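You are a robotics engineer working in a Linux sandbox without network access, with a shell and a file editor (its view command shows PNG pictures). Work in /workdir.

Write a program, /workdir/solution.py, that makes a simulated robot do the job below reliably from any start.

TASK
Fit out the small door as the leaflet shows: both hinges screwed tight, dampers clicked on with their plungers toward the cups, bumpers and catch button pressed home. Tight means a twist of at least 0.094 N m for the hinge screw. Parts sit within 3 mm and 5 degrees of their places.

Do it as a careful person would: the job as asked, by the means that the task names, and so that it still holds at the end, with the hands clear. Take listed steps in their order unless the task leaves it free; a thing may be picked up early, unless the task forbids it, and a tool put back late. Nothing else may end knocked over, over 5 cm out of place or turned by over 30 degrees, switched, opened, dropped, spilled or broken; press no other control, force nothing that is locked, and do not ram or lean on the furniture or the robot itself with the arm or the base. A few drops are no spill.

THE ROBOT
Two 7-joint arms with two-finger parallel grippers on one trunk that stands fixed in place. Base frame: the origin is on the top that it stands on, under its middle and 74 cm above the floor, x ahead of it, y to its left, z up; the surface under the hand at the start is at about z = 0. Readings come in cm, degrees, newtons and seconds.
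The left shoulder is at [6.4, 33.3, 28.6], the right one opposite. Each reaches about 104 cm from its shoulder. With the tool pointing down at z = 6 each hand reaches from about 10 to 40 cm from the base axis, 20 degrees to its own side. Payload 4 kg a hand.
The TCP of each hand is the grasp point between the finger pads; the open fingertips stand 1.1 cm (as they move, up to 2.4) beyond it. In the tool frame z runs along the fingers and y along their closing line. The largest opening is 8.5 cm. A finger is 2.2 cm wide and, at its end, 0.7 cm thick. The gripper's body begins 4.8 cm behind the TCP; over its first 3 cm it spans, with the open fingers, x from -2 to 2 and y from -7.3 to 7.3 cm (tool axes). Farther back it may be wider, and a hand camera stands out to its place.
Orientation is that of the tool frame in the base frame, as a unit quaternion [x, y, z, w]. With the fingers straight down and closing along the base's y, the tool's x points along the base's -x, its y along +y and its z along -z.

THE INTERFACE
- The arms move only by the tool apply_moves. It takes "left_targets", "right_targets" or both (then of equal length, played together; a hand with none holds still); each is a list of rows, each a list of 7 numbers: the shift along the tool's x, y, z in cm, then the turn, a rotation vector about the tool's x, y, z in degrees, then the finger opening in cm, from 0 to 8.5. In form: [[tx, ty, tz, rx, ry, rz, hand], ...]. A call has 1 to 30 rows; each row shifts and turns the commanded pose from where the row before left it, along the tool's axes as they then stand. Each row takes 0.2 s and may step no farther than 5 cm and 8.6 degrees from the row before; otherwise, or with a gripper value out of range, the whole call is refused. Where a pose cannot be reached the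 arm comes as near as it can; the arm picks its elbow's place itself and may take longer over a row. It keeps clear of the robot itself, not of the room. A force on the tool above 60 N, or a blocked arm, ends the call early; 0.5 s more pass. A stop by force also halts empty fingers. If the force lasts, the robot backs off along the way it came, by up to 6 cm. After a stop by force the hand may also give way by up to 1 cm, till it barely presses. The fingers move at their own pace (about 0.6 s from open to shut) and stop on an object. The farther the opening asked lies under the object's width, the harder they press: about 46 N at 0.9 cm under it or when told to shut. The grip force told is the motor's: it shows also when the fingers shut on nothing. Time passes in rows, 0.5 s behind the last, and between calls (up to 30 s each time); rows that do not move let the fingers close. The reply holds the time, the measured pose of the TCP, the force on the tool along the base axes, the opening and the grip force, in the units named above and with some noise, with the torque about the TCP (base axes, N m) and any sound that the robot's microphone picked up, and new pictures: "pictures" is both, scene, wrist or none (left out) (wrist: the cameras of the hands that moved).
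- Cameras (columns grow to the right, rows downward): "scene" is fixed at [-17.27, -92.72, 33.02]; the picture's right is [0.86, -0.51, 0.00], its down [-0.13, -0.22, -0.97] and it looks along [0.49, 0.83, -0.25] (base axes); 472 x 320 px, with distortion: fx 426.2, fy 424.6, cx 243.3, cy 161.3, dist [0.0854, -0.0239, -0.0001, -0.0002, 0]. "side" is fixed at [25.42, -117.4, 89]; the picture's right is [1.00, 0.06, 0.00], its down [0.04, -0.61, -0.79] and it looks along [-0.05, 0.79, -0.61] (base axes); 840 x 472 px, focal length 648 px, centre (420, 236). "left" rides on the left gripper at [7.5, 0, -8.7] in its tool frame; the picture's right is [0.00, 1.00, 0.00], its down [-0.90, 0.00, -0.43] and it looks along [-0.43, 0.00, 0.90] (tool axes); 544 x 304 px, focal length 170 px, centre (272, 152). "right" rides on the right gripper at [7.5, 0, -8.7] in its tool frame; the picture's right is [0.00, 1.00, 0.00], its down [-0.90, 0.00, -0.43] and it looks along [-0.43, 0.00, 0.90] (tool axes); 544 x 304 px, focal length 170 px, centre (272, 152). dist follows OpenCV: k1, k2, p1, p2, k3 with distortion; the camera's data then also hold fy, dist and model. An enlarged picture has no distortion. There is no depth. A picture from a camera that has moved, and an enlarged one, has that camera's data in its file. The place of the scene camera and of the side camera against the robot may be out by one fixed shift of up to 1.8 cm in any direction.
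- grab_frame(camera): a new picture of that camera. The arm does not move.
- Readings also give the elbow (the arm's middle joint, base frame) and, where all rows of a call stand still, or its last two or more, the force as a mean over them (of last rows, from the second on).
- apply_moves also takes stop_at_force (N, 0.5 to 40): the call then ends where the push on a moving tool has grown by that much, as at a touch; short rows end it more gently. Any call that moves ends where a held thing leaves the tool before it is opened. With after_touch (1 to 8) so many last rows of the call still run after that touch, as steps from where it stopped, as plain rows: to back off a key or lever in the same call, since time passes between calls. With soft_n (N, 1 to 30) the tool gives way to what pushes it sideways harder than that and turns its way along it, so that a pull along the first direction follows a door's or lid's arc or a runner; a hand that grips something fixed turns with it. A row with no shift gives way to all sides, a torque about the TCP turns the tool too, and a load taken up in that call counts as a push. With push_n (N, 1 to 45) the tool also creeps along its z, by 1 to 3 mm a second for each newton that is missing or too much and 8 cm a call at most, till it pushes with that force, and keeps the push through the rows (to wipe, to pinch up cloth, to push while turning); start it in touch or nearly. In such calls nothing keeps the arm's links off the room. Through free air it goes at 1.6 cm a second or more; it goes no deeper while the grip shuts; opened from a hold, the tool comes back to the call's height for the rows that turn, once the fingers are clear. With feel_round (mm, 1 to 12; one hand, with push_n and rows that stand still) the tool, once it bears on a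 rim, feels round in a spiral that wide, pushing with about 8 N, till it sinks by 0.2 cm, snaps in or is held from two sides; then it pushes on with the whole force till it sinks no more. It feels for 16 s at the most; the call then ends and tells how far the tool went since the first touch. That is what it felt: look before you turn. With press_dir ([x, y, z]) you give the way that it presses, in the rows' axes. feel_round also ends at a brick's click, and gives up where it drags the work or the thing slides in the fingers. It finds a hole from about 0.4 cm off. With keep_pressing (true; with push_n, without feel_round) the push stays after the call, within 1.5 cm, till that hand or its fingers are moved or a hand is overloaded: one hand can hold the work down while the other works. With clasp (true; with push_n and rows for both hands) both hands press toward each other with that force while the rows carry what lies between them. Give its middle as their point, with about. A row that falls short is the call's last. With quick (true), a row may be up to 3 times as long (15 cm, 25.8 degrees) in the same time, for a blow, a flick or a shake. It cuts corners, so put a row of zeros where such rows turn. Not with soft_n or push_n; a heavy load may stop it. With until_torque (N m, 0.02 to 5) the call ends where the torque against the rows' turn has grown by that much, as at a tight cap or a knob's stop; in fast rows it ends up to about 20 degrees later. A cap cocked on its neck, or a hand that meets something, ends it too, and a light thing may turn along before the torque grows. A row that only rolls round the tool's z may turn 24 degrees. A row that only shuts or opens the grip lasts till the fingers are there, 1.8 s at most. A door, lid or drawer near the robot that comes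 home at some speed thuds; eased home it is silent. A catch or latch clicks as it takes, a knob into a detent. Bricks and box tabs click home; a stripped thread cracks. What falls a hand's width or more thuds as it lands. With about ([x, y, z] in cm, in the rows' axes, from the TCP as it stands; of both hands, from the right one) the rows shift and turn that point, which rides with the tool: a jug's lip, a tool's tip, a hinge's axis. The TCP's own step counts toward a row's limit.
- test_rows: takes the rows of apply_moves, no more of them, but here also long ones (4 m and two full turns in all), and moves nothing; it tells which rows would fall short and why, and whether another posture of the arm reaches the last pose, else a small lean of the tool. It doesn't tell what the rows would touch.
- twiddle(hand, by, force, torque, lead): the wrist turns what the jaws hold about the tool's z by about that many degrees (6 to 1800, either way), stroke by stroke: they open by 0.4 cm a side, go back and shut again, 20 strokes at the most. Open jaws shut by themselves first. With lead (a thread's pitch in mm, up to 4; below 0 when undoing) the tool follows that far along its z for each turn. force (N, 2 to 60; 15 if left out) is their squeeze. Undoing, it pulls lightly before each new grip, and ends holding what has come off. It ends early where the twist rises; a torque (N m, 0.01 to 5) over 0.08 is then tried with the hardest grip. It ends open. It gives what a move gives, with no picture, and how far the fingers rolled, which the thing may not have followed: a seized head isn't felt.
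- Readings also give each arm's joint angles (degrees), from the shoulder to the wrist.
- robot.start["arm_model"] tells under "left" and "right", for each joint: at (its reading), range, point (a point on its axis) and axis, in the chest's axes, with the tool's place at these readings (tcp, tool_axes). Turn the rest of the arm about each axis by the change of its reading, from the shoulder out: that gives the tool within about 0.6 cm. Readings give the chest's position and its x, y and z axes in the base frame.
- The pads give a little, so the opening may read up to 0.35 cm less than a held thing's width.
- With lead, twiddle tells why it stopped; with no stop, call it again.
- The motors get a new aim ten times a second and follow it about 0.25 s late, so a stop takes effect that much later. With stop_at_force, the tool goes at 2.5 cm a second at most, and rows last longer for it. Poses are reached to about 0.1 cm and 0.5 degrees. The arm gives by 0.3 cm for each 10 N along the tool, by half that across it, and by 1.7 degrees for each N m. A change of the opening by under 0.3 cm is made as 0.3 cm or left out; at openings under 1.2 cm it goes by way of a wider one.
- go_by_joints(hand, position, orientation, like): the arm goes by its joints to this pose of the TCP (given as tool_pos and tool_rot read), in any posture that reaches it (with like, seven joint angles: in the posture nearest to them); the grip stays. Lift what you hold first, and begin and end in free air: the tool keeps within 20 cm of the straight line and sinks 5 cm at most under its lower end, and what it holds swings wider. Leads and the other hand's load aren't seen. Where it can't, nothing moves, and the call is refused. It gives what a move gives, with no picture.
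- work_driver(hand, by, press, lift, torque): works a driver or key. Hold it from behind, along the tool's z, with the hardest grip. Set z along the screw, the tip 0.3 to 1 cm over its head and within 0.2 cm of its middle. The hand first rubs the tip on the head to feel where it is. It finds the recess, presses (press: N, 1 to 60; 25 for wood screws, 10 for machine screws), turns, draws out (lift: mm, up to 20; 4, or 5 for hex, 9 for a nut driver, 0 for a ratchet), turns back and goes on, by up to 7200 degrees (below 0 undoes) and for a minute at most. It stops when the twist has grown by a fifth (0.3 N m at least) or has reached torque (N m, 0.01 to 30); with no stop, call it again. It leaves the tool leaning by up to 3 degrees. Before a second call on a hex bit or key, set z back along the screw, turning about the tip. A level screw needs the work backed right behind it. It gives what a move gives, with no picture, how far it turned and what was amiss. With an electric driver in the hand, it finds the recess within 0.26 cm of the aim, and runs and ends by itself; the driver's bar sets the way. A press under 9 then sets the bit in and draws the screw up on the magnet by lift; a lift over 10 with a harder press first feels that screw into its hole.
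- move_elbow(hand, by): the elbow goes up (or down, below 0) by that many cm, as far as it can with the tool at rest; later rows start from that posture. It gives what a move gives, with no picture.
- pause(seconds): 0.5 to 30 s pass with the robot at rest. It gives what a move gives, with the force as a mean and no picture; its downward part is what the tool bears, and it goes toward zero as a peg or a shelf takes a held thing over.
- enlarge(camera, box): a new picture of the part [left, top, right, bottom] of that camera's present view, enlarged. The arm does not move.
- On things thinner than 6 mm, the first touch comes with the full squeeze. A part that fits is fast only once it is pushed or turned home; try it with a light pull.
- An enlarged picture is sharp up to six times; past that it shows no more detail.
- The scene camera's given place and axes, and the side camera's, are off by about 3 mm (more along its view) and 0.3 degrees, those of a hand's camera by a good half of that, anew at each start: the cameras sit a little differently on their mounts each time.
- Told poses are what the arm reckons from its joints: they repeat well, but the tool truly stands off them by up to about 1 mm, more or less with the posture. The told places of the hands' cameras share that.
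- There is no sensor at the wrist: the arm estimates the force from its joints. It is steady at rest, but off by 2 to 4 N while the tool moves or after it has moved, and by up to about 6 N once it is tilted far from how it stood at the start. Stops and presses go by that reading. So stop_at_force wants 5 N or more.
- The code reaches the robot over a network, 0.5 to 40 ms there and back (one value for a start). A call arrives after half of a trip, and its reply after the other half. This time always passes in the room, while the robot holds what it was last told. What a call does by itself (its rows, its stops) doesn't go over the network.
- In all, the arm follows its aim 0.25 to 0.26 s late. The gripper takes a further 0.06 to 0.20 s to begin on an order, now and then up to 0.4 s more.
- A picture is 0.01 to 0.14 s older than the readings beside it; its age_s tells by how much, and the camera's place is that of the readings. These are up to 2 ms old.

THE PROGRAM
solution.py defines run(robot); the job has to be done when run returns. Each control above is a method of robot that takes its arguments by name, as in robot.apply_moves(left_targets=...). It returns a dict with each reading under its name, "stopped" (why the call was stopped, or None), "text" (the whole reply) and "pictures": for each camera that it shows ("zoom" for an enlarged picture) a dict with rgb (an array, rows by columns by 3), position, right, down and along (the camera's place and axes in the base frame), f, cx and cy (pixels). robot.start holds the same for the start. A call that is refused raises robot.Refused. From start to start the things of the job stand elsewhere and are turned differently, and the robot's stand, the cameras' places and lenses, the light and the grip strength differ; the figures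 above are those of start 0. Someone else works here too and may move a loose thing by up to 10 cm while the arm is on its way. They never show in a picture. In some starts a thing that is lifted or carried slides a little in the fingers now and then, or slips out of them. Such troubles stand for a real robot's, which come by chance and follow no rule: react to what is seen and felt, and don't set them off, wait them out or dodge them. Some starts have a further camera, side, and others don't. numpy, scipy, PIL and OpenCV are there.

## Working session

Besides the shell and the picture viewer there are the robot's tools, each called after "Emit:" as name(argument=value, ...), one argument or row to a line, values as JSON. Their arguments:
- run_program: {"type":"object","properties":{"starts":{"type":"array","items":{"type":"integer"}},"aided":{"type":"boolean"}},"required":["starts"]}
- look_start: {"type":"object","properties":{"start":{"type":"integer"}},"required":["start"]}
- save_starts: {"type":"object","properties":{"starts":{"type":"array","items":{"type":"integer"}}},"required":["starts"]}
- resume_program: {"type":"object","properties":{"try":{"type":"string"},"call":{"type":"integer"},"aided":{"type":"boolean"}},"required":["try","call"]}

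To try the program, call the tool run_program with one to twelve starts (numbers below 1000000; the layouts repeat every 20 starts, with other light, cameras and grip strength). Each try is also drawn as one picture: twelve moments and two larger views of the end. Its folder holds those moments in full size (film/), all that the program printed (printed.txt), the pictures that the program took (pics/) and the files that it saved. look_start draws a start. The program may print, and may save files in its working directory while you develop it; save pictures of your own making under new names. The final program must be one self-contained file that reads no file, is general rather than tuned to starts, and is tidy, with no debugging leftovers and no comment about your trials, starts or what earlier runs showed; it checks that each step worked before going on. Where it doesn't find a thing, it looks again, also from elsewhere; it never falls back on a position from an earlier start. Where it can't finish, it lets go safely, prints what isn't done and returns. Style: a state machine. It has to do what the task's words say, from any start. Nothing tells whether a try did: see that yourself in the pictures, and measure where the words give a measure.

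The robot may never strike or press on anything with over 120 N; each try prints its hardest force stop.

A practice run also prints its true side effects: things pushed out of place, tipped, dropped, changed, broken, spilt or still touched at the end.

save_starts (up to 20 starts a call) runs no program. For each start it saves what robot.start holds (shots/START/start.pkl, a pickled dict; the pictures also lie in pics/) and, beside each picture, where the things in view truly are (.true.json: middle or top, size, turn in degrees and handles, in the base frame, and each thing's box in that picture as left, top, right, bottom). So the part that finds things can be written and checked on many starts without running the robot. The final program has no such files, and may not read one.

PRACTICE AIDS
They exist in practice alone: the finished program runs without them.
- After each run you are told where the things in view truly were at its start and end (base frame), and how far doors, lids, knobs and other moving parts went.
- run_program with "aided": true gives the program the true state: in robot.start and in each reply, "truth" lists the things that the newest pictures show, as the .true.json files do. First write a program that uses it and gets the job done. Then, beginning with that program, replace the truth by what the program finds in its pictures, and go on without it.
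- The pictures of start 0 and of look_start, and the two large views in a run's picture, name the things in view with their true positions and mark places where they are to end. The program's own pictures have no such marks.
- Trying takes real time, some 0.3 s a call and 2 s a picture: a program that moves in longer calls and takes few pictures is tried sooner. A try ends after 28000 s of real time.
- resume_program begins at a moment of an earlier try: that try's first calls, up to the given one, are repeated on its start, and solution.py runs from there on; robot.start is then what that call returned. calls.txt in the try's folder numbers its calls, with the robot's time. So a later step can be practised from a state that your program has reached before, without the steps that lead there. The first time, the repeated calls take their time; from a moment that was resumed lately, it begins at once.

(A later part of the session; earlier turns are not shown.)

```bash
cd /workdir && cat src/j_survey.py src/j_track.py src/k_handle.py
```

```text
# ----------------------------------------------------------------------------- surveying the table

class Bench:
    """The two hands and the room, and the ways of finding things in it."""

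    def __init__(self, robot):
        self.robot = robot
        self.left, self.right = self.hands = Hand(robot, "left"), Hand(robot, "right")
        self.left.other, self.right.other = self.right, self.left
        self.room = self.left.room = self.right.room = Room([hand.kin.shoulder for hand in self.hands])
        self.things = self.room.things

    def use(self, hand):
        """Gets the other hand out of this one's way."""
        hand.other.park()
        return hand

    def nearest_hand(self, point):
        return self.left if point[1] > -5.0 else self.right

    def overviews(self, near, density, hand=None):
        """Yields wide views from above, those nearest to a place first, each with its middle."""
        places = [np.array([x, y, 0.0]) for x in (26.0, 35.0) for y in (-48.0, -28.0, -8.0, 8.0, 28.0, 48.0)]
        for place in sorted(places, key=lambda place: np.linalg.norm(place[:2] - near[:2])):
            viewer = self.use(hand or self.nearest_hand(place))
            if viewer.travel(Pose(place + (1.0, 0.0, 32.0), aim(180.0))):
                yield viewer.look(place + corners(span(20.0), span(22.0), (0.0,)), 0.0, density), place

    def scan(self, what, near, density, finder):
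        """Looks from one place after another until the finder finds something."""
        for view, place in self.overviews(np.array(near), density):
            found = finder(view, place)
            if found is not None:
                return found
        raise Failed(f"{what} not found")

    def place_door(self, door):
        """Takes note of where the door is, and of what is fitted to it."""
        if "door" in self.things:
            change = door @ self.things["door"].pose.inverse()
            for body in self.room.named("door", "fitted"):
                body.pose = change @ body.pose
        else:
            self.things["door"] = Body(DOOR, door)

    def find_door(self):
        def finder(view, place):
            door = match_door(find_holes(view, DOOR_TOP, place, 32.0))
            return door and (door, view)

        middle, found = np.array([34.0, -2.0, 0.0]), None
        if self.use(self.left).travel(Pose(middle + (-2.0, 0.0, 36.0), aim(-90.0, -8.0))):
            found = finder(self.left.look(middle + corners(span(29.0), span(26.0), (0.0,)), 0.0, 10.0), middle)
        door, view = found or self.scan("the door", middle, 13.0, finder)
        self.place_door(door)
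        return view

    def calibrate(self, hand):
        """Finds the mount and the colour cast of a hand's camera from the door."""
        door, views = self.things["door"].pose, []
        outward = heading(door.pos - self.use(hand).kin.shoulder)
        for yaw, pitch in ((60.0, 0.0), (140.0, -25.0), (220.0, 20.0), (300.0, -10.0)):
            stations = [Eye.station(door.pos, distance, aim(outward + yaw, share * pitch), 16.0)
                        for share, distance in ((1.0, 38.0), (0.6, 38.0), (1.0, 42.0), (0.3, 42.0), (0.0, 44.0))]
            if any(hand.kin.reaches([s])[0] and hand.spare([s])[0] > 1.0 and hand.travel(s) for s in stations):
                views.append(hand.look(door.at(DOOR_HOLES), 1.0, 13.0))
        hand.eye.mount, door, miss = calibrate(views, door)
        if miss > 0.06:
            raise Failed(f"the {hand.name} camera's views of the door disagree")
        hand.eye.white = views[0].white + whiteness(views[0], door)
        self.place_door(Pose(np.r_[door.pos[:2], DOOR_TOP], door.rot))

    def find_drivers(self):
        def finder(view, place):
            driver = find_driver(view, DRIVER, DRIVER_TOP, green, place, 28.0)
            other = find_driver(view, HAND_DRIVER, HAND_DRIVER_TOP, orange, place, 28.0)
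            return driver and other and (driver, other, view)

        driver, other, view = self.scan("the screwdrivers", (35.0, -28.0), 8.0, finder)
        block = find_block([view], driver, other)
        self.things["driver"] = Body(DRIVER_ZONE, Pose(driver.pos, block.rot))
        self.things["hand driver"] = Body(HAND_DRIVER_ZONE, Pose(other.pos, block.rot))
        self.things["block"] = Body(BLOCK, block)

    def find_board(self, name, solid, near):
        self.things.pop(name, None)
        known = list(self.things.values())
        pose = self.scan(f"the {name}", near, 15.0, lambda view, place: find_board(view, solid, place, 28.0, known))
        self.things[name] = Body(solid, pose)

    def survey(self):
        """Finds the things that stand on the table, and calibrates both cameras."""
        for hand in self.hands:
            hand.line(Pose(np.r_[hand.goal.pos[:2], max(31.0, hand.goal.pos[2])], hand.goal.rot))
        self.things["unknown"] = Body(UNKNOWN, Pose(np.zeros(3)))
        view = self.find_door()
        self.left.eye.white = view.white + whiteness(view, self.things["door"].pose)
        door = [self.things["door"]]
        leaflet = find_leaflet(view.balanced(self.left.eye.white), (50.0, 0.0), 40.0, door)
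        leaflet = leaflet or self.scan("the leaflet", (35.0, 0.0), 8.0, lambda v, place: find_leaflet(v, place, 45.0, door))
        self.things["leaflet"] = Body(LEAFLET_ZONE, leaflet)
        self.find_drivers()
        del self.things["unknown"]
        self.calibrate(self.right)
        self.calibrate(self.left)
        self.find_board("hinge board", HINGE_BOARD, (35.0, 28.0))
        self.find_drivers()
        self.find_board("screw board", SCREW_BOARD, (26.0, -28.0))


# ----------------------------------------------------------------------------- keeping track of loose things

class Finder(Bench):
    """Finds the loose things, and finds them again when they are not where they were."""

    def closer(self, point, distance, margin, lean, unlike=None):
        """A close view of a point by whichever hand can get one."""
        hand = self.nearest_hand(point)
        return (hand.look_at(point, distance, margin, lean, unlike)
                or hand.other.look_at(point, distance, margin, lean, unlike))

    def spot_large(self, view, middle):
        """Takes note of the hinges and dampers in a view."""
        room = self.room
        for _, (pose, _) in find_hinges(view, middle, 22.0, room.fittings + room.loose + room.named("door")):
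            close = self.closer(pose.at((3.0, 0.0, 0.0)), 24.0, 5.5, 30.0, view)
            pose, score = fit_hinge([close, view], pose, room.fittings) if close else (pose, 0.0)
            if score > Hinge.likeness:
                room.loose.append(Hinge(pose, ground_at(pose.at((1.0, 0.0, 0.0)), room.grounds)))
        for _, (pose, score) in find_dampers(view, middle, 22.0, room.fittings + room.loose + room.named("door")):
            if score > Damper.likeness:
                room.loose.append(Damper(pose, BOARD_TOP))

    def spot_small(self, view, middle, checked):
        """Takes a close look at whatever in a view may be a small part and was not yet checked."""
        room, scale = self.room, view.scale(middle)
        evidence = unlike_ground(view, scale, room.grounds, room.fittings + room.loose)
        for point in sorted(blobs(view, evidence, scale, room.grounds), key=lambda point: point[1]):
            if np.linalg.norm(point - middle) < 20.0 and all(np.linalg.norm(point - other) > 1.2 for other in checked):
                checked.append(point)
                self.inspect(point)

    def inspect(self, point):
        """Takes note of the small part that rests near a point, if there is one."""
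        first = self.closer(point + 0.4 * UP, 21.0, 2.6, 10.0)
        second = first and self.closer(point + 0.4 * UP, 21.0, 2.6, 45.0, first)
        part = first and identify([view for view in (first, second) if view], point, self.room)
        if part:
            self.room.loose[:] = [thing for thing in self.room.loose if np.linalg.norm(thing.pose.pos - part.pose.pos) > 0.7]
            self.room.loose.append(part)
        return part

    def known(self, name):
        return [thing for thing in self.room.loose if thing.name == name]

    def sweep(self, name, places):
        """Looks at one place after another until one more loose thing of some name is known."""
        count, checked = len(self.known(name)), []
        for place in places:
            view = self.nearest_hand(place).look_at(place, 35.0, 17.0, density=16.0)
            if view and name in ("hinge", "damper"):
                self.spot_large(view, place)
            elif view:
                self.spot_small(view, place, checked)
            if len(self.known(name)) > count:
                return True
        return False

    def seek(self, name, near):
        """Looks round a place for a loose thing of some name; tells whether it found one."""
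        return self.sweep(name, [np.array([near[0] + x, near[1] + y, 0.0]) for x, y in ((-7, 0), (7, 0), (0, -12), (0, 12))])

    def find(self, name, near):
        """Looks for a loose thing of some name, first round a place and then all over the table."""
        places = [np.array([x, y, 0.0]) for x in (16.0, 30.0, 44.0) for y in (-54.0, -36.0, -18.0, 0.0, 18.0, 36.0)]
        places.sort(key=lambda place: np.linalg.norm(place[:2] - near[:2]))
        if not (self.seek(name, near) or self.sweep(name, places)):
            raise Failed(f"no {name} found")

    def find_door_again(self, hand):
        door = self.things["door"].pose
        known = [body for body in self.room.fittings if body not in self.room.named("fitted")]
        for lean in (0.0, 20.0):
            view = hand.look_at(door.pos, 42.0, 26.0, lean, density=10.0)
            pose = view and fit_door(view, door, known)
            if pose:
                return self.place_door(pose)
        raise Failed("the door is not to be found")


# ----------------------------------------------------------------------------- handling things

class Handler(Finder):
    """Picks things up, passes them from hand to hand and puts them down."""

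    def seatings(self, hand, grasp, seats, ground):
        """The tool poses (each with a cost) that bring a thing in a grasp to one of some seats, best first."""
        poses = [seat @ grasp.tool for seat in seats]
        spares = hand.access(poses, grasp.opening, ground)
        options = [(2.0 * max(0.0, 0.8 - spare) + hand.view_cost(hover(pose), seat.pos[None] + 0.3 * UP)
                    + 0.02 * hand.effort(hand.goal, pose), pose)
                   for seat, pose, spare in zip(seats, poses, spares) if spare > 0.1]
        return sorted(options, key=lambda option: option[0])

    def rated(self, thing, grasps):
        """The grasps that a hand can take (cost, hand, grasp), best first."""
        grasps = [grasp for grasp in grasps if thing.pose.at(grasp.tips)[:, 2].min() > thing.ground + 0.02]
        options, marks = [], thing.pose.at(0.8 * thing.solid.middles)
        for hand, opening in product(self.hands, {grasp.opening for grasp in grasps}):
            some = [grasp for grasp in grasps if grasp.opening == opening]
            poses = [thing.pose @ grasp.tool for grasp in some]
            for grasp, pose, spare in zip(some, poses, hand.access(poses, opening, thing.ground, [thing])):
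                if spare > TOUCHING:
                    cost = 5.0 * grasp.use + grasp.cost + 12.0 * max(0.0, 0.3 - spare) + 0.5 * max(0.0, 1.5 - spare)
                    cost += 0.03 * np.linalg.norm(lean_and_yaw(pose.rot)[0]) + 0.02 * np.linalg.norm(pose.pos - hand.kin.shoulder)
                    cost += hand.view_cost(hover(pose), marks) + 0.2 * max(0.0, -hand.side * pose.pos[1] - 22.0)
                    cost += sum(4.0 * (hand is who and np.linalg.norm(to_vector(rot.T @ pose.rot)) < 25.0)
                                for who, rot in thing.tried)
                    options.append((cost, hand, grasp))
        return sorted(options, key=lambda option: option[0])

    def ways_to_take(self, thing, seats):
        """Yields the ways (cost, hand, grasp) that bring a thing nearer to one of some seats, best first."""
        def useful(hand, grasp):
            if grasp.use == PASS:
                hand, grasp = hand.other, thing.offered((1.0, 0.0))
            return self.seatings(hand, grasp, seats, DOOR_TOP)

        def sift(options):
            return (way for way in sorted(options, key=lambda way: way[0]) if way[2].use == MOVE or useful(*way[1:]))

        options = self.rated(thing, thing.grasps())
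        yield from sift(way for way in options if way[0] < 16.0)
        yield from sift([way for way in options if way[0] >= 16.0] + self.rated(thing, thing.awkward_grasps()))
        yield from ((cost + 20.0, hand, grasp.serving(MOVE)) for cost, hand, grasp in options)

    def pick(self, hand, thing, grasp):
        """Takes a thing up."""
        thing.tried.append((hand, (thing.pose @ grasp.tool).rot))
        self.use(hand).grip(grasp.opening)
        hand.go(hover(thing.pose @ grasp.tool).raised(thing.standoff))
        if thing.refit(hand.look(thing.pose.at(thing.solid.corners), 0.9), self.room) < thing.likeness:
            raise Lost(thing, thing.pose.pos, "is not where it was")
        self.come_down(hand, thing, grasp)
        width = hand.grip(0.0)
        if not max(0.2, grasp.width - 0.7) < width < grasp.width + 0.6:
            hand.grip(grasp.opening)
            raise Lost(thing, thing.pose.pos, "did not come between the fingers")
        if isinstance(thing, Part) and abs(width - grasp.width) > 0.2:
            grasp.use, grasp.width = MOVE, width
        grasp.tool = thing.pose.inverse() @ hand.pose.shifted(hand.goal.rot[:, 1] * hand.pose.local(thing.pose.at(grasp.point))[1])
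        hand.held, hand.grasp = thing, grasp
        self.room.forget(thing)
        hand.line(hand.goal.raised(thing.lift), 0.3 * thing.lift, stop_at_force=25.0)
        hand.check_load()

    def come_down(self, hand, thing, grasp):
        """Brings the open fingers round a thing. Next to a wall they come down
        a little away from it, and where they must nearly touch the ground they feel for it."""
        pose = thing.pose @ grasp.tool
        shifts = [np.zeros(3)] + [0.45 * unit(np.cross(UP, side * pose.rot[:, 1])) for side in (-1, 1)]
        shifts += [side * 0.15 * unit(pose.rot[:, 1] * (1, 1, 0)) for side in (-1, 1)]
        spares = hand.access([pose.shifted(shift) for shift in shifts], grasp.opening, thing.ground, [thing])
        aside = pose.shifted(shifts[np.argmax(spares) if 0.0 < np.max(spares) - 0.1 > spares[0] < 0.4 else 0])
        low = thing.pose.at(grasp.tips)[:, 2].min() - thing.ground < 0.15
        if thing.standoff:
            hand.move(hover(aside), 1.0)
        hand.move(aside.raised(1.0))
        hand.move(aside.raised(0.5), 0.25)
        short = hand.feel(aside, 0.3 if low else 0.0, firm=0.26)
        if short is not None and short > 0.3:
            raise Failed(f"the fingers can't get down to the {thing.name}")
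        hand.line(Pose(np.r_[pose.pos[:2], hand.goal.pos[2] + 0.04 * low], pose.rot), 0.12, stop_at_force=7.0)

    def let_go(self, hand):
        """Opens the fingers and takes the hand up."""
        lift = hand.held.lift
        hand.grip(hand.grasp.opening)
        hand.held = hand.grasp = None
        hand.move(hand.goal.raised(lift))

    def set_down(self, hand, seats):
        """Puts the load down on the door's free middle, turned so that it can be taken better."""
        thing, door = hand.held, self.things["door"].pose
        height = thing.pose.pos[2] - thing.pose.at(thing.whole.corners)[:, 2].min()
        spots = [door.at((x, y, height)) for x, y in product((-7.0, 0.0, 7.0), (-1.0, 4.0))]
        spots = [spot for spot in spots if all(np.linalg.norm(spot - other.pose.pos) > 5.0 for other in self.room.loose)]
        rests = [Pose(spot, rot_z(yaw) @ thing.pose.rot) for spot in spots for yaw in range(0, 360, 30)]
        options = self.seatings(hand, hand.grasp, rests, DOOR_TOP)
        options.sort(key=lambda option: option[0] + 0.1 * np.linalg.norm(option[1].pos[:2] - (33.0, 0.0)))

        def laid(pose):
            twin = copy(thing)
            twin.pose, twin.ground, twin.tried = pose @ hand.grasp.tool.inverse(), DOOR_TOP, []
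            return twin

        def helps(pose):
            return next(self.ways_to_take(laid(pose), seats), (99.0,))[0] < 10.0

        poses = [pose for _, pose in options[:24]]
        for pose in chain(filter(helps, poses), poses):
            if hand.travel(pose.raised(1.5)):
                hand.check_load()
                hand.move(pose.raised(0.6), 0.3)
                hand.feel(pose, 0.8)
                thing = laid(pose)
                self.let_go(hand)
                self.room.loose.append(thing)
                return thing
        raise Failed(f"there is no room to put the {thing.name} down")

    def meetings(self, giver):
        """Yields the giver's pose, the taker's pose and the taker's grasp for passing a part over, best first."""
        taker, offers = giver.other, [giver.held.offered(side * giver.grasp.tool.rot[:, 1]) for side in (-1, 1)]
        rots = [rot_z(yaw) @ rot_y(tilt) @ rot_z(roll) for yaw in range(0, 360, 30)
                for tilt in (35.0, 50.0, 65.0, 90.0) for roll in range(0, 360, 30)]
        rots = [rot for rot in rots if (rot @ giver.grasp.tool.rot)[2, 2] < 0.1 and rot[1, 2] * taker.side > -0.1]
        options = []
        for x, y, z in product((26.0, 33.0), (-8.0, 4.0), (11.0, 20.0)):
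            parts = [Pose((x, y, z), rot) for rot in rots]
            gives = [part @ giver.grasp.tool for part in parts]
            for offer in offers:
                takes = [part @ offer.tool for part in parts]
                costs = giver.strain(gives) + taker.strain(takes) + taker.strain([take.backed(4.0) for take in takes])
                options += [(cost + 0.1 * z + 0.03 * giver.effort(giver.goal, give), give, take, offer)
                            for cost, give, take in zip(costs, gives, takes) if cost < 50.0]
        for _, give, take, offer in sorted(options, key=lambda option: option[0])[:300]:
            boxes = giver.outline([give], giver.gap, giver.load)[0]
            if (giver.spare([give, give.backed(4.0)], alone=True).min() > 1.2
                    and taker.spare([take, take.backed(4.0)], offer.opening, alone=True).min() > 1.2
                    and gaps(taker.outline([take.backed(3.0)], offer.opening, None)[0], boxes, 3.0).min() > 1.5):
                yield give, take, offer

    def pass_over(self, giver):
        """Passes a part that is held by its stem to the other hand, which takes its head."""
        taker, part = giver.other, giver.held
        for give, take, offer in islice(self.meetings(giver), 12):
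            self.use(giver)
            taker.grip(offer.opening)
            aside = 4.5 * take.rot[:, 1] * np.sign(take.rot[:, 1] @ give.rot[:, 2] + 1e-6)
            if giver.travel(give) and taker.travel(take.backed(3.0).shifted(aside)):
                break
        else:
            raise Failed("the hands find no place to meet")
        guess = giver.pose @ giver.load.pose
        views = [taker.look(guess.pos, 2.0)]
        taker.move(take.backed(3.0), 1.5)
        views.append(taker.look(guess.pos, 2.0))
        giver.reply = taker.reply
        giver.check_load()
        seen, score = fit_offered(part.peg, guess, views, Body(fingers(round(giver.gap, 1)), giver.pose))
        if score < FAINT:
            raise Failed(f"the {part.name} is not where the {giver.name} hand should hold it")
        take = seen @ offer.tool
        taker.move(take.backed(0.9))
        taker.feel(take, 0.0, take.rot[:, 2])
        if abs(taker.grip(0.0) - offer.width) > 0.2:
            taker.grip(offer.opening)
            taker.move(taker.goal.backed(3.0))
            raise Failed(f"the {taker.name} hand missed the {part.name}'s head")
        giver.grip(giver.grasp.opening + 0.3)
        taker.held, taker.grasp, giver.held, giver.grasp = part, offer, None, None
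        giver.move(giver.goal.backed(4.0), 1.0)
        giver.park()
        return taker
```

```bash
cd /workdir && cat src/l_fit.py src/l_screw.py src/m_job.py; cat tools/dbg.py tools/off.py
```

```text
# ----------------------------------------------------------------------------- fitting things to the door

class Place:
    """Where a thing goes: a seat on the door or on a fitted hinge, and the marks there that the camera aims by."""

    def __init__(self, name, number, base, seat, marks, peg=None):
        self.name, self.label, self.base, self.seat, self.peg = name, f"{name} {number}", base, seat, peg
        self.marks = np.atleast_2d(marks)


def leaflet_places():
    """The places in the leaflet's order. A small part's seat is where its tip is level with the door's face."""
    hinges = [Place("hinge", k + 1, "door", Pose(HINGE_SEATS[k] + FLANGE * UP, rot_z(-90.0)), SCREW_HOLES[2 * k:2 * k + 2])
              for k in range(2)]
    screws = [Place("screw", 2 * k + j + 1, f"fitted hinge {k + 1}", Pose(hole + (SCREW.tip - FLANGE) * UP), hole, SCREW)
              for k in range(2) for j, hole in enumerate(FLANGE_HOLES)]
    dampers = [Place("damper", k + 1, f"fitted hinge {k + 1}", Pose((4.9, 0.0, 2.87), rot_z(180.0)),
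                     np.vstack([FLANGE_HOLES, (7.2, 0.0, ARM_TOP)])) for k in range(2)]
    bumpers = [Place("bumper", k + 1, "door", Pose(hole + BUMPER.tip * UP), hole, BUMPER) for k, hole in enumerate(BUMPER_HOLES)]
    button = Place(BUTTON.name, 1, "door", Pose(BUTTON_HOLE + BUTTON.tip * UP), BUTTON_HOLE, BUTTON)
    return hinges + screws + dampers + bumpers + [button]


# Where else to try when a thing does not go in where it was aimed.
PROBES = [np.zeros(3)] + [reach * level(way + 150.0 * reach) for reach in (0.12, 0.22) for way in range(0, 360, 60)]


class Fitter(Handler):
    """Fits what a hand holds to its place."""

    def seats(self, place):
        seat = self.things[place.base].pose @ place.seat
        return [seat.nudged(turned=(0.0, 0.0, yaw)) for yaw in range(0, 360, 20 if place.peg else 360)]

    def bring(self, hand, place, grasp, height):
        """Takes the hand to above a place. Gives the function that tells the tool's pose at the seat."""
        base = self.things[place.base]
        for _, pose in self.seatings(self.use(hand), grasp, self.seats(place), DOOR_TOP)[:8]:
            if hand.travel(pose.raised(height)):
                hand.check_load()
                seat = base.pose.inverse() @ pose @ grasp.tool.inverse()
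                return lambda: base.pose @ seat @ grasp.tool
        raise Failed(f"the {hand.name} hand can't get to the place of {place.label}")

    def locate(self, place, view):
        """Corrects where the door is by a close view of a place on it; tells whether the view shows that place."""
        base, door = self.things[place.base], self.things["door"].pose
        if base.solid is HINGE:
            pose, score = fit_seated_hinge(view, base.pose, [body for body in self.room.fittings if body is not base])
            if score > CLEAR:
                self.place_door(door.shifted(pose.pos - base.pose.pos))
                base.pose = pose
            return score > CLEAR
        marks = door.at(place.marks)
        holes = find_holes(view, DOOR_TOP, marks.mean(0), 4.5)
        ours, theirs = pair_up(marks, holes, 1.0)
        if len(ours) == len(marks):
            change = fit_flat(marks, holes[theirs])
            turned = abs(change.yaw) > 0.8
            self.place_door(change @ door if turned else door.shifted(holes[theirs].mean(0) - marks.mean(0)))
        return len(ours) == len(marks)

    def sight(self, hand, place, seated, heights):
        """Looks at a place past the load, and finds the door anew if the place is not there."""
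        for attempt in range(3):
            marks = self.things[place.base].pose.at(place.marks)
            around = np.vstack([ring(*mark, 0.8, 8)[0] for mark in marks])
            hand.peek(seated(), around, np.array(heights) + 1.5 * attempt)
            base = self.things[place.base]
            shown = [around, hand.goal.at(hand.load.pose.at(hand.held.whole.middles))]
            shown += [base.pose.at(FLANGE_HOLES)] * (base.solid is HINGE)
            view = hand.look(np.vstack(shown), 1.1, 40.0)
            hand.check_load()
            if self.locate(place, view):
                return view
            if attempt == 1:
                self.find_door_again(hand)
        raise Failed(f"the place of {place.label} is not to be seen")

    def gauge(self, hand, views, spread, touch=None):
        """Corrects how the load sits in the hand, and tells by how many degrees that turned it."""
        tool, score = fit_held(hand.held.whole, hand.grasp, views, spread, touch)
        if score < (FAINT if isinstance(hand.held, Part) else CLEAR):
            raise Failed(f"the {hand.held.name} does not sit in the hand as it should")
        turned = np.linalg.norm(to_vector(tool.rot.T @ hand.grasp.tool.rot))
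        hand.grasp.tool = tool
        return turned

    def sink(self, hand, pose, above, beyond, enough, firm=0.26):
        """Lowers the load from above a pose until it stops less than enough short of it, trying round about."""
        for probe in PROBES:
            hand.move(pose.shifted(probe).raised(above))
            short = hand.feel(pose.shifted(probe), beyond, firm=firm)
            hand.check_load()
            if short is None or short < enough:
                return
            hand.move(Pose(np.r_[hand.goal.pos[:2], max(pose.pos[2] + above, hand.goal.pos[2] + 0.2)], pose.rot))
        raise Failed(f"the {hand.held.name} does not go in")

    def note(self, place, solid, height=0.0):
        """Takes note of a thing at its place."""
        body = self.things[f"fitted {place.label}"] = Body(solid, self.seats(place)[0].raised(height))
        return body

    def fit_hinge(self, hand, place):
        seated = self.bring(hand, place, hand.grasp, 4.0)
        views = [hand.look(hand.goal.at(hand.load.pose.at(HINGE.corners)), 0.5, 35.0)]
        views.append(self.sight(hand, place, seated, (2.5, 4.0, 6.0)))
        self.gauge(hand, views, (0.7, 0.1, 0.4, 1.0, 8.0, 1.0))
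        hand.go(seated().raised(2.6))
        self.sink(hand, seated(), 1.6, 0.3, 0.25, 0.45)
        self.let_go(hand)
        hinge = self.note(place, HINGE)
        view = hand.look(hinge.pose.at(HINGE.corners), 0.5, 35.0)
        pose, score = fit_seated_hinge(view, hinge.pose, [])
        if score < CLEAR or np.linalg.norm(pose.pos - hinge.pose.pos) > 0.4 or abs(wrap(pose.yaw - hinge.pose.yaw)) > 3.0:
            del self.things[f"fitted {place.label}"]
            raise Lost(Hinge(pose, DOOR_TOP), pose.pos, "does not sit in its cup")
        hinge.pose = pose

    def fit_damper(self, hand, place):
        seated = self.bring(hand, place, hand.grasp, 3.0)
        views = [hand.look(hand.goal.at(hand.load.pose.at(DAMPER.corners)), 0.5)]
        views.append(self.sight(hand, place, seated, (1.5, 3.0, 5.0)))
        self.gauge(hand, views, (0.6, 0.1, 0.3, 1.0, 8.0, 1.0))
        hand.go(seated().raised(2.0))
        self.sink(hand, seated(), 1.1, 0.0, 0.5, 0.5)
        if not (hand.snapped or hand.press((15.0, 25.0, 35.0, 45.0))):
            raise Failed("the damper does not click on")
        self.let_go(hand)
        self.note(place, DAMPER)

    def fit_peg(self, hand, place):
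        """Sets a small part in its hole. A tap on the door's face beside it tells where its tip is."""
        part, door = hand.held, self.things["door"]
        seated = self.bring(hand, place, hand.grasp, 2.0)
        views = [self.sight(hand, place, seated, (1.3, 2.2, 3.5))]
        inward = -np.sign(door.pose.local(seated().pos)[1]) * door.pose.rot[:, 1]
        for _ in range(3):
            tap = seated().shifted(1.9 * inward)
            hand.go(tap.raised(1.4))
            hand.move(tap.raised(0.7), 0.35)
            if hand.feel(tap, 0.8) is None:
                raise Failed(f"the {part.name} does not stand out of the fingers")
            touch = hand.touch
            views.append(hand.look(hand.goal.at(hand.load.pose.pos), 2.0))
            hand.move(hand.goal.raised(0.9))
            if self.gauge(hand, views[-2:], (0.5, 0.08, 0.01, 3.0, 14.0, 0.1), touch) < 4.0:
                break
        if part.peg is SCREW:
            self.sink(hand, seated(), 0.75, 0.2, 0.15)
        else:
            self.sink(hand, seated().raised(-0.6), 1.05, 0.0, 0.3)
        self.let_go(hand)
        body = self.note(place, part.peg.solid, 0.0 if part.peg is SCREW else -0.75)
        view = hand.look(body.pose.pos, 2.2)
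        if fit_standing(part.peg, body.pose, view)[1] < FAINT:
            del self.things[f"fitted {place.label}"]
            raise Lost(part, body.pose.pos, "does not stand in its hole")

    def press_home(self, hand, place):
        """Presses a bumper or button home with the shut fingertips."""
        peg = place.peg
        hand.grip(0.0)
        body = self.things.pop(f"fitted {place.label}")
        try:
            seated = self.bring(hand, place, Grasp(aim(0.0), (0.0, 0.0, peg.top - 0.9), 0.0, 0.0, 0.0, 0.0), 2.0)
        finally:
            self.things[f"fitted {place.label}"] = body
        hand.move(seated().raised(1.0))
        if hand.feel(seated(), 0.3) is None:
            raise Failed(f"{place.label} is not in its hole")
        snapped = hand.snapped or hand.press((15.0, 25.0, 35.0, 45.0))
        proud = hand.pose.pos[2] - seated().pos[2]
        hand.move(hand.goal.raised(2.5))
        if not snapped and proud > 0.1:
            raise Failed(f"{place.label} does not go home")


# ----------------------------------------------------------------------------- driving the screws

RECESS = 0.35             # how deep the bit sits in a screw's head
THREAD = 1.05             # how far a screw goes in from where it stands


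class Screwer(Fitter):
    """Works the electric screwdriver, with the right hand."""

    def take_driver(self):
        driver = Driver(self.things["driver"].pose)
        self.pick(self.right, driver, next(driver.grasps()))
        del self.things["driver"]

    def gauge_driver(self, view):
        """Corrects how the screwdriver sits in the hand by where its tip is seen."""
        hand, hold = self.right, self.right.load.pose
        pivot, guess = hold.at(hand.grasp.point), hold.at((0.0, 0.0, -DRIVER_LENGTH))
        tip = find_bit(view, guess)
        if tip is None:
            raise Failed("the screwdriver's tip is not to be seen")
        rot = from_vector(swing(guess - pivot, tip - pivot))
        hand.grasp.tool = Pose(pivot + rot @ (hold.pos - pivot), rot @ hold.rot).inverse()

    def drive(self, place):
        """Drives a screw that stands in its hole until the twist rises with its head down on the flange."""
        hand, screw = self.right, self.things[f"fitted {place.label}"]
        over = copy(place)
        over.seat = place.seat.raised(SCREW.top + DRIVER_LENGTH)
        seated = self.bring(hand, over, hand.grasp, 2.5)
        view = self.sight(hand, over, seated, (1.5, 3.0))
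        self.gauge_driver(view)
        seat = self.seats(place)[0]
        head, score = fit_standing(SCREW, Pose(np.r_[seat.pos[:2], screw.pose.pos[2]]), view)
        if score < FAINT:
            raise Failed(f"{place.label} is not to be seen in its hole")
        pose = seated().shifted(head.pos - seat.pos)
        hand.go(pose.raised(1.6))
        hand.feel(pose.raised(0.6), 0.0, step=0.2)
        reply = hand.take(self.robot.work_driver(hand=hand.name, by=3600, press=15, lift=4, torque=0.3))
        sunk = seated().pos[2] - hand.pose.pos[2] - RECESS
        hand.play([hand.goal @ Pose(np.zeros(3), rot_z(-1.0 * k)) for k in (1, 2, 3)])
        hand.line(hand.goal.backed(1.2), 0.3)
        hand.line(hand.goal.raised(2.0), 1.0)
        screw.pose = seat.raised(-np.clip(sunk, 0.0, THREAD))
        if "twist has grown" not in str(reply["stopped"]) or sunk < THREAD - 0.3:
            raise Failed(f"{place.label} is not tight")

    def return_driver(self):
        hand = self.right
        stand = hand.held.pose
        pose = stand @ hand.grasp.tool
        self.use(hand).go(pose.raised(9.0))
        self.sink(hand, pose.raised(5.5), 1.6, 0.0, 0.3)
        hand.line(pose.raised(0.5), 0.6, stop_at_force=12.0)
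        hand.feel(pose, 0.5)
        self.let_go(hand)
        self.things["driver"] = Body(DRIVER_ZONE, stand)


# ----------------------------------------------------------------------------- the state machine

class State(Enum):
    SURVEY = auto()
    CHOOSE = auto()
    FIND = auto()
    SEEK = auto()
    PICK = auto()
    SET_DOWN = auto()
    PASS_OVER = auto()
    FIT = auto()
    PRESS = auto()
    TAKE_DRIVER = auto()
    DRIVE = auto()
    RETURN_DRIVER = auto()
    FINISH = auto()
    END = auto()


class Job(Screwer):
    """Each state does one step, checks it, and tells the next state; a step that fails leads to recover."""

    PATIENCE = 10           # failures for one place

    def __init__(self, robot):
        super().__init__(robot)
        places = leaflet_places()
        self.steps = [(State.FIT, place) for place in places[:6]] + [(State.DRIVE, place) for place in places[2:6]]
        self.steps += [(State.FIT, place) for place in places[6:8]]
        self.steps += [(kind, place) for place in places[8:] for kind in (State.FIT, State.PRESS)]
        self.fast = set()
        self.place = None
        self.failures, self.missing = Counter(), []

    @property
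    def holder(self):
        return next((hand for hand in self.hands if hand.held), None)

    def open_steps(self):
        return [(kind, place) for kind, place in self.steps
                if not (f"fitted {place.label}" in self.things if kind is State.FIT else place.label in self.fast)]

    def on_survey(self):
        self.survey()
        return State.CHOOSE

    def on_choose(self):
        kind, self.place = (self.open_steps() or [(State.FINISH, None)])[0]
        held = self.holder and self.holder.held
        if isinstance(held, Driver):
            return State.DRIVE if kind is State.DRIVE else State.RETURN_DRIVER
        if held:
            return {FIT: State.FIT, PASS: State.PASS_OVER, MOVE: State.SET_DOWN}[self.holder.grasp.use]
        if self.missing:
            return State.SEEK
        if kind is not State.FIT:
            return State.TAKE_DRIVER if kind is State.DRIVE else kind
        return State.PICK if self.known(self.place.name) else State.FIND

    def on_find(self):
        board = self.things["screw board" if self.place.peg else "hinge board"]
        self.find(self.place.name, board.pose.pos)
        return State.CHOOSE

    def on_seek(self):
        self.seek(*self.missing.pop())
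        return State.CHOOSE

    def on_pick(self):
        seats = self.seats(self.place)
        ways = [(*way, thing) for thing in self.known(self.place.name) for way in islice(self.ways_to_take(thing, seats), 1)]
        if not ways:
            thing = self.known(self.place.name)[0]
            raise Lost(thing, thing.pose.pos, "can't be grasped where it seems to be")
        _, hand, grasp, thing = min(ways, key=lambda way: way[0])
        self.pick(hand, thing, grasp)
        return State.CHOOSE

    def on_set_down(self):
        thing = self.set_down(self.holder, self.seats(self.place))
        if isinstance(thing, Part):
            self.room.forget(thing)
            if not self.inspect(np.r_[thing.pose.pos[:2], DOOR_TOP]):
                raise Lost(thing, thing.pose.pos, "did not stay where it was put down")
        return State.CHOOSE

    def on_pass_over(self):
        self.pass_over(self.holder)
        return State.CHOOSE

    def on_fit(self):
        {"hinge": self.fit_hinge, "damper": self.fit_damper}.get(self.place.name, self.fit_peg)(self.holder, self.place)
        return State.CHOOSE

    def on_press(self):
        self.press_home(min(self.hands, key=lambda hand: -hand.off(hand.home)[0]), self.place)
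        self.fast.add(self.place.label)
        return State.CHOOSE

    def on_take_driver(self):
        self.take_driver()
        return State.CHOOSE

    def on_drive(self):
        self.drive(self.place)
        self.fast.add(self.place.label)
        return State.CHOOSE

    def on_return_driver(self):
        self.return_driver()
        return State.CHOOSE

    def on_finish(self):
        for hand in self.hands:
            hand.park()
        return State.END

    def recover(self, state, trouble):
        """The state to go on from after a failure."""
        self.failures[self.place] += 1
        if state is State.FINISH:
            return State.END
        if self.failures[self.place] > self.PATIENCE:
            return State.FINISH
        for hand in self.hands:
            try:
                hand.check_load()
            except Lost as loss:
                trouble = loss
        if isinstance(trouble, Lost):
            self.room.forget(trouble.thing)
            self.missing.append((trouble.thing.name, trouble.near))
        elif self.holder:
            self.holder.grasp.failures += 1
            if self.holder.grasp.failures > 1:
                self.holder.grasp.use = MOVE
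        return State.SURVEY if state is State.SURVEY else State.CHOOSE

    def step(self, state):
        try:
            return getattr(self, f"on_{state.name.lower()}")()
        except (Failed, self.robot.Refused) as trouble:
            print(f"{state.name.lower().replace('_', ' ')}: {trouble}")
            return self.recover(state, trouble)

    def run(self, state=State.SURVEY):
        while state is not State.END:
            state = self.step(state)
        left = [place.label for _, place in self.open_steps()]
        print("Not done: " + ", ".join(dict.fromkeys(left)) if left else "The door is fitted out.")


def run(robot):
    Job(robot).run()


import pickle, time, io, os, traceback
np.set_printoptions(precision=2, suppress=True, linewidth=170)
_log = open('log.txt','w')
def log(*a):
    print(f'[{CLOCK[0]} {CLOCK[1]:.0f}s]', *a, file=_log, flush=True)
CLOCK = [0, 0.0]; TRUTH = []; LAST = [None]
class Counted:
    def __init__(s, robot): s._r, s.start, s.Refused = robot, robot.start, robot.Refused; LAST[0] = robot.start
    def __getattr__(s, name):
        def call(**k):
            try: r = getattr(s._r, name)(**k)
            except s._r.Refused as e:
                log('  REFUSED', name, str(e)[:160]); raise
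            CLOCK[0] += 1; CLOCK[1] = r.get('t', CLOCK[1]) or CLOCK[1]
            if 'left_tool_pos' in r: LAST[0] = r
            if r.get('truth'): TRUTH[:] = r['truth']
            if r.get('stopped'): log('   stopped', name, r['stopped'])
            for l in r['text'].split('\n'):
                if l.startswith('heard'): log('  ', l)
            return r
        return call
def save(name, pic):
    cv2.imwrite(name+'.png', pic['rgb'][..., ::-1])
def fixed_zoom(robot, cam, P, k, name):
    pic = robot.start['pictures'].get(cam) or robot.grab_frame(camera=cam)['pictures'][cam]
    H, W = pic['rgb'].shape[:2]
    d = np.asarray(P, float) - pic['position']; z = d @ pic['along']
    u, v = pic['cx'] + pic['f']*(d @ pic['right'])/z, pic['cy'] + pic['f']*(d @ pic['down'])/z
    w, h = W/k, H/k
    l = float(np.clip(u-w/2, 0, W-w)); t = float(np.clip(v-h/2, 0, H-h))
    save(name, robot.enlarge(camera=cam, box=[l, t, l+w, t+h])['pictures']['zoom'])
def keep(name, view):
    cv2.imwrite(name+'.png', np.clip(view.rgb[..., ::-1]+0.5,0,255).astype(np.uint8)); pickle.dump({k: v for k, v in view.__dict__.items() if k in ('f','centre','gap','white')} | dict(told=(view.told.pos, view.told.rot), camera=(view.camera.pos, view.camera.rot), tool=(view.tool.pos, view.tool.rot), load=view.load and (_names()[id(view.load.solid)], view.load.pose.pos, view.load.pose.rot)), open(name+'.pkl', 'wb'))
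def say(A, tag):
    r = A.reply; extra = [l for l in r['text'].split('\n') if not any(l.startswith(k) for k in ('t:', 'chest', 'left_', 'right_', 'left joints', 'right joints', 'truth'))]
    log(tag, A.pose.pos, 'F', A.force, 'gap', A.gap, [e[:110] for e in extra] or '')

# checkpoints: constants and classes are stored by name
_G = globals()
def _names():
    return {id(v): k for k, v in _G.items() if isinstance(v, (Solid, Peg, type)) and getattr(v, '__module__', '') == _G['__name__']} | {id(getattr(p, a)): f'{n}.{a}' for n, p in (('SCREW', SCREW), ('BUMPER', BUMPER), ('BUTTON', BUTTON)) for a in ('solid', 'cap')}
def checkpoint(B, name):
    names = _names()
    class P(pickle.Pickler):
        def persistent_id(s, o): return 'robot' if isinstance(o, Counted) else names.get(id(o))
        def reducer_override(s, o):
            if isinstance(o, State): return (getattr, (State, o.name))
            if type(o).__module__ == _G['__name__'] and not isinstance(o, type): return (object.__new__, (type(o),), o.__dict__)
            return NotImplemented
    for h in B.hands: h.reply = {k: v for k, v in h.reply.items() if k != 'pictures'}
    with open(f'ck_{name}.pkl', 'wb') as f: P(f).dump((B, list(CLOCK)))
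    with open('ck.txt', 'a') as f: print(name, CLOCK[1], *LAST[0]['left_tool_pos'], *LAST[0]['right_tool_pos'], file=f)
def restore(robot, path):
    class U(pickle.Unpickler):
        def persistent_load(s, k): return robot if k == 'robot' else eval(k, _G)
    B, CLOCK[:] = U(open(path, 'rb')).load()
    return B

_wr = Arm.would_reach
def _would(self, poses):
    some = [poses[round(k)] for k in np.linspace(0, len(poses) - 1, min(len(poses), 30))]
    t = self.robot.test_rows(**{f"{self.name}_targets": self.rows(some)})["text"]
    if 'short' in t: log('  SHORT', self.goal.pos, '->', poses[-1].pos, *lean_and_yaw(poses[-1].rot), self.joints, len(poses), t[:200])
    return 'short' not in t
Arm.would_reach = _would
_wt = Hand.way_to
def _way(self, goal):
    t=time.process_time(); p=_wt(self, goal); t=time.process_time()-t
    if p is None or t>1.5: log('  way', self.name, self.goal.pos, '->', goal.pos, lean_and_yaw(goal.rot)[0], round(lean_and_yaw(goal.rot)[1]), p and len(p), f'{t:.1f}s')
    return p
Hand.way_to = _way
_pl = Arm.play
def _play(self, poses, **o):
    g0 = self.goal
    ok = _pl(self, poses, **o)
    if not ok and not o: log('  HELD', self.name, g0.pos, '->', poses[-1].pos, 'at', self.pose.pos, np.array(self.off(poses[-1])), self.reply['stopped'], self.joints, self.force)
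    return ok
Arm.play = _play
_lk = Eye.look
def _look(self, *a, **k):
    v = _lk(self, *a, **k); v.name = f'v{CLOCK[0]:04d}'; keep(v.name, v); return v
Eye.look = _look

def _short(x):
    if isinstance(x, Pose): return f'{x.pos}y{x.yaw:.1f}t{np.linalg.norm(swing(UP, x.rot[:,2])):.1f}'
    if isinstance(x, (float, np.floating)): return f'{x:.2f}'
    if isinstance(x, (tuple, list)): return '(' + ' '.join(_short(y) for y in x) + ')'
    if isinstance(x, Part): return f'{x.name}{x.tilt:.0f}@{_short(x.pose)}'
    if isinstance(x, Loose): return f'{x.name}@{_short(x.pose)}'
    if isinstance(x, Hand): return x.name
    if isinstance(x, Place): return x.label
    if isinstance(x, View): return getattr(x, 'name', 'view')
    if isinstance(x, Grasp): return f"{'FPM'[x.use]}w{x.width:.1f}c{x.cost:.1f}"
    if isinstance(x, (np.ndarray, bool, np.bool_, int, str, type(None))): return str(x)
    return '.'
def trace(owner, name, args=True, pre=False):
    f = owner[name] if isinstance(owner, dict) else getattr(owner, name)
    def g(*a, **k):
        shown = _short(a[0 if isinstance(owner, dict) or owner is Arm or issubclass(owner, Loose) else 1:]) if args else ''
        if pre: log(' >', name, shown)
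        r = f(*a, **k)
        if not pre: log(' =', name, shown, '->', _short(r))
        return r
    if isinstance(owner, dict): owner[name] = g
    else: setattr(owner, name, g)
def true_near(p, reach=4.0):
    t = [t for t in TRUTH if 'size' in t and np.linalg.norm(np.array(t['centre']) - p) < reach and 'door' not in t['name']]
    return '; '.join(f"{x['name'][:9]} {x['centre']} {x['yaw']} {x['tilt']}" for x in t)
for _c in (Hinge, Damper, Part, Driver): trace(_c, 'refit')
for _n in ('fit_seated_hinge', 'fit_offered', 'fit_standing', 'fit_door', 'identify'): trace(_G, _n)
trace(_G, 'find_hinges', False); trace(_G, 'find_dampers', False); trace(_G, 'fit_hinge')
trace(Arm, 'press')
_fh = fit_held
def fit_held(solid, grasp, views, spread, touch=None):
    tool, score = _fh(solid, grasp, views, spread, touch)
    a, b = grasp.tool.inverse(), tool.inverse()
    log(' = held', _short(views), 'shift', b.at(grasp.point) - a.at(grasp.point), 'turn', to_vector(b.rot @ a.rot.T), f'score {score:.2f}')
    pickle.dump(dict(solid=_names()[id(solid)], tool=(grasp.tool.pos, grasp.tool.rot), point=grasp.point, views=[v.name for v in views], spread=spread, touch=touch and (touch.pos, touch.rot), out=(tool.pos, tool.rot)), open(f'held{CLOCK[0]:04d}.pkl', 'wb'))
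    return tool, score
_pk = Handler.pick
def _pick(self, hand, thing, grasp):
    p = thing.pose @ grasp.tool
    log(' > pick', _short((hand, thing, grasp)), 'lean', lean_and_yaw(p.rot)[0].round(), 'yaw', round(lean_and_yaw(p.rot)[1]), 'spare', hand.access([p], grasp.opening, thing.ground, [thing]))
    _pk(self, hand, thing, grasp); log('   lifted gap', hand.gap)
Handler.pick = _pick
_fl = Arm.feel; STEPS = []
def _feel(self, pose, beyond, *a, **k):
    STEPS.clear(); r = _fl(self, pose, beyond, *a, **k)
    log('   feel', self.name, pose.pos, '->', _short(r), '| ' + ' '.join(STEPS[-5:]))
    return r
Arm.feel = _feel
_pl2 = Arm.play
def _play2(self, poses, **o):
    ok = _pl2(self, poses, **o); e = (self.pose.pos - poses[-1].pos) * 100
    STEPS.append(f'({e[0]:.0f},{e[1]:.0f},{e[2]:.0f};{self.force[2]:.0f})')
    if o.get('push_n'): log('   push', o['push_n'], self.pose.pos, self.force)
    return ok
Arm.play = _play2
_gr = Arm.grip
def _grip(self, opening):
    g = _gr(self, opening)
    if opening == 0: log('   grip', self.name, g, self.force)
    return g
Arm.grip = _grip
_st = Job.step
STOP = [lambda job, state: False]
def _step(self, state):
    if state is State.CHOOSE: checkpoint(self, f'{CLOCK[0]:04d}')
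    else: log('STATE', state.name, self.place and self.place.label, f'cpu {time.process_time():.0f}')
    if STOP[0](self, state): return State.END
    return _st(self, state)
Job.step = _step
_rc = Job.recover
def _recover(self, state, trouble):
    log('TROUBLE', trouble); return _rc(self, state, trouble)
Job.recover = _recover
def resumed(robot, path):
    robot = Counted(robot); now = robot.start; job = restore(robot, path)
    for h in job.hands: h.reply = now if f'{h.name}_tool_pos' in now else h.reply
    return job
trace(_G, 'find_bit')
_tk = Arm.take
def _take(self, reply):
    r = _tk(self, reply)
    if 'turned' in reply['text'] or 'twist' in reply['text'] or 'recess' in reply['text']: say(self, '   driver')
    return r
Arm.take = _take
# offline: all sources + checkpoints + saved views
import glob, os, sys
os.makedirs('/tmp/offwork',exist_ok=True); os.chdir('/tmp/offwork')
exec(open('/tmp/h1.py').read().replace("exec(open('/workdir/tools/lv.py').read())", open('/workdir/tools/lv.py').read().replace('[a-h]_*.py','[a-z]_*.py')))
exec(open('/workdir/tools/dbg.py').read())
def log(*a):
    if VERBOSE[0]: print(*a)
VERBOSE=[False]
def R(run): return run if run.startswith('/') else glob.glob('/workdir/runs/'+run)[0]
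def ck(run, call):
    fs=sorted(glob.glob(R(run)+'/ck_*.pkl')); f=[f for f in fs if int(f[-8:-4])<=call][-1]
    return restore(None, f)
def W(run, n):
    v=V(R(run), f'v{n:04d}'); v.name=f'v{n:04d}'; return v
fit_held=_fh
```

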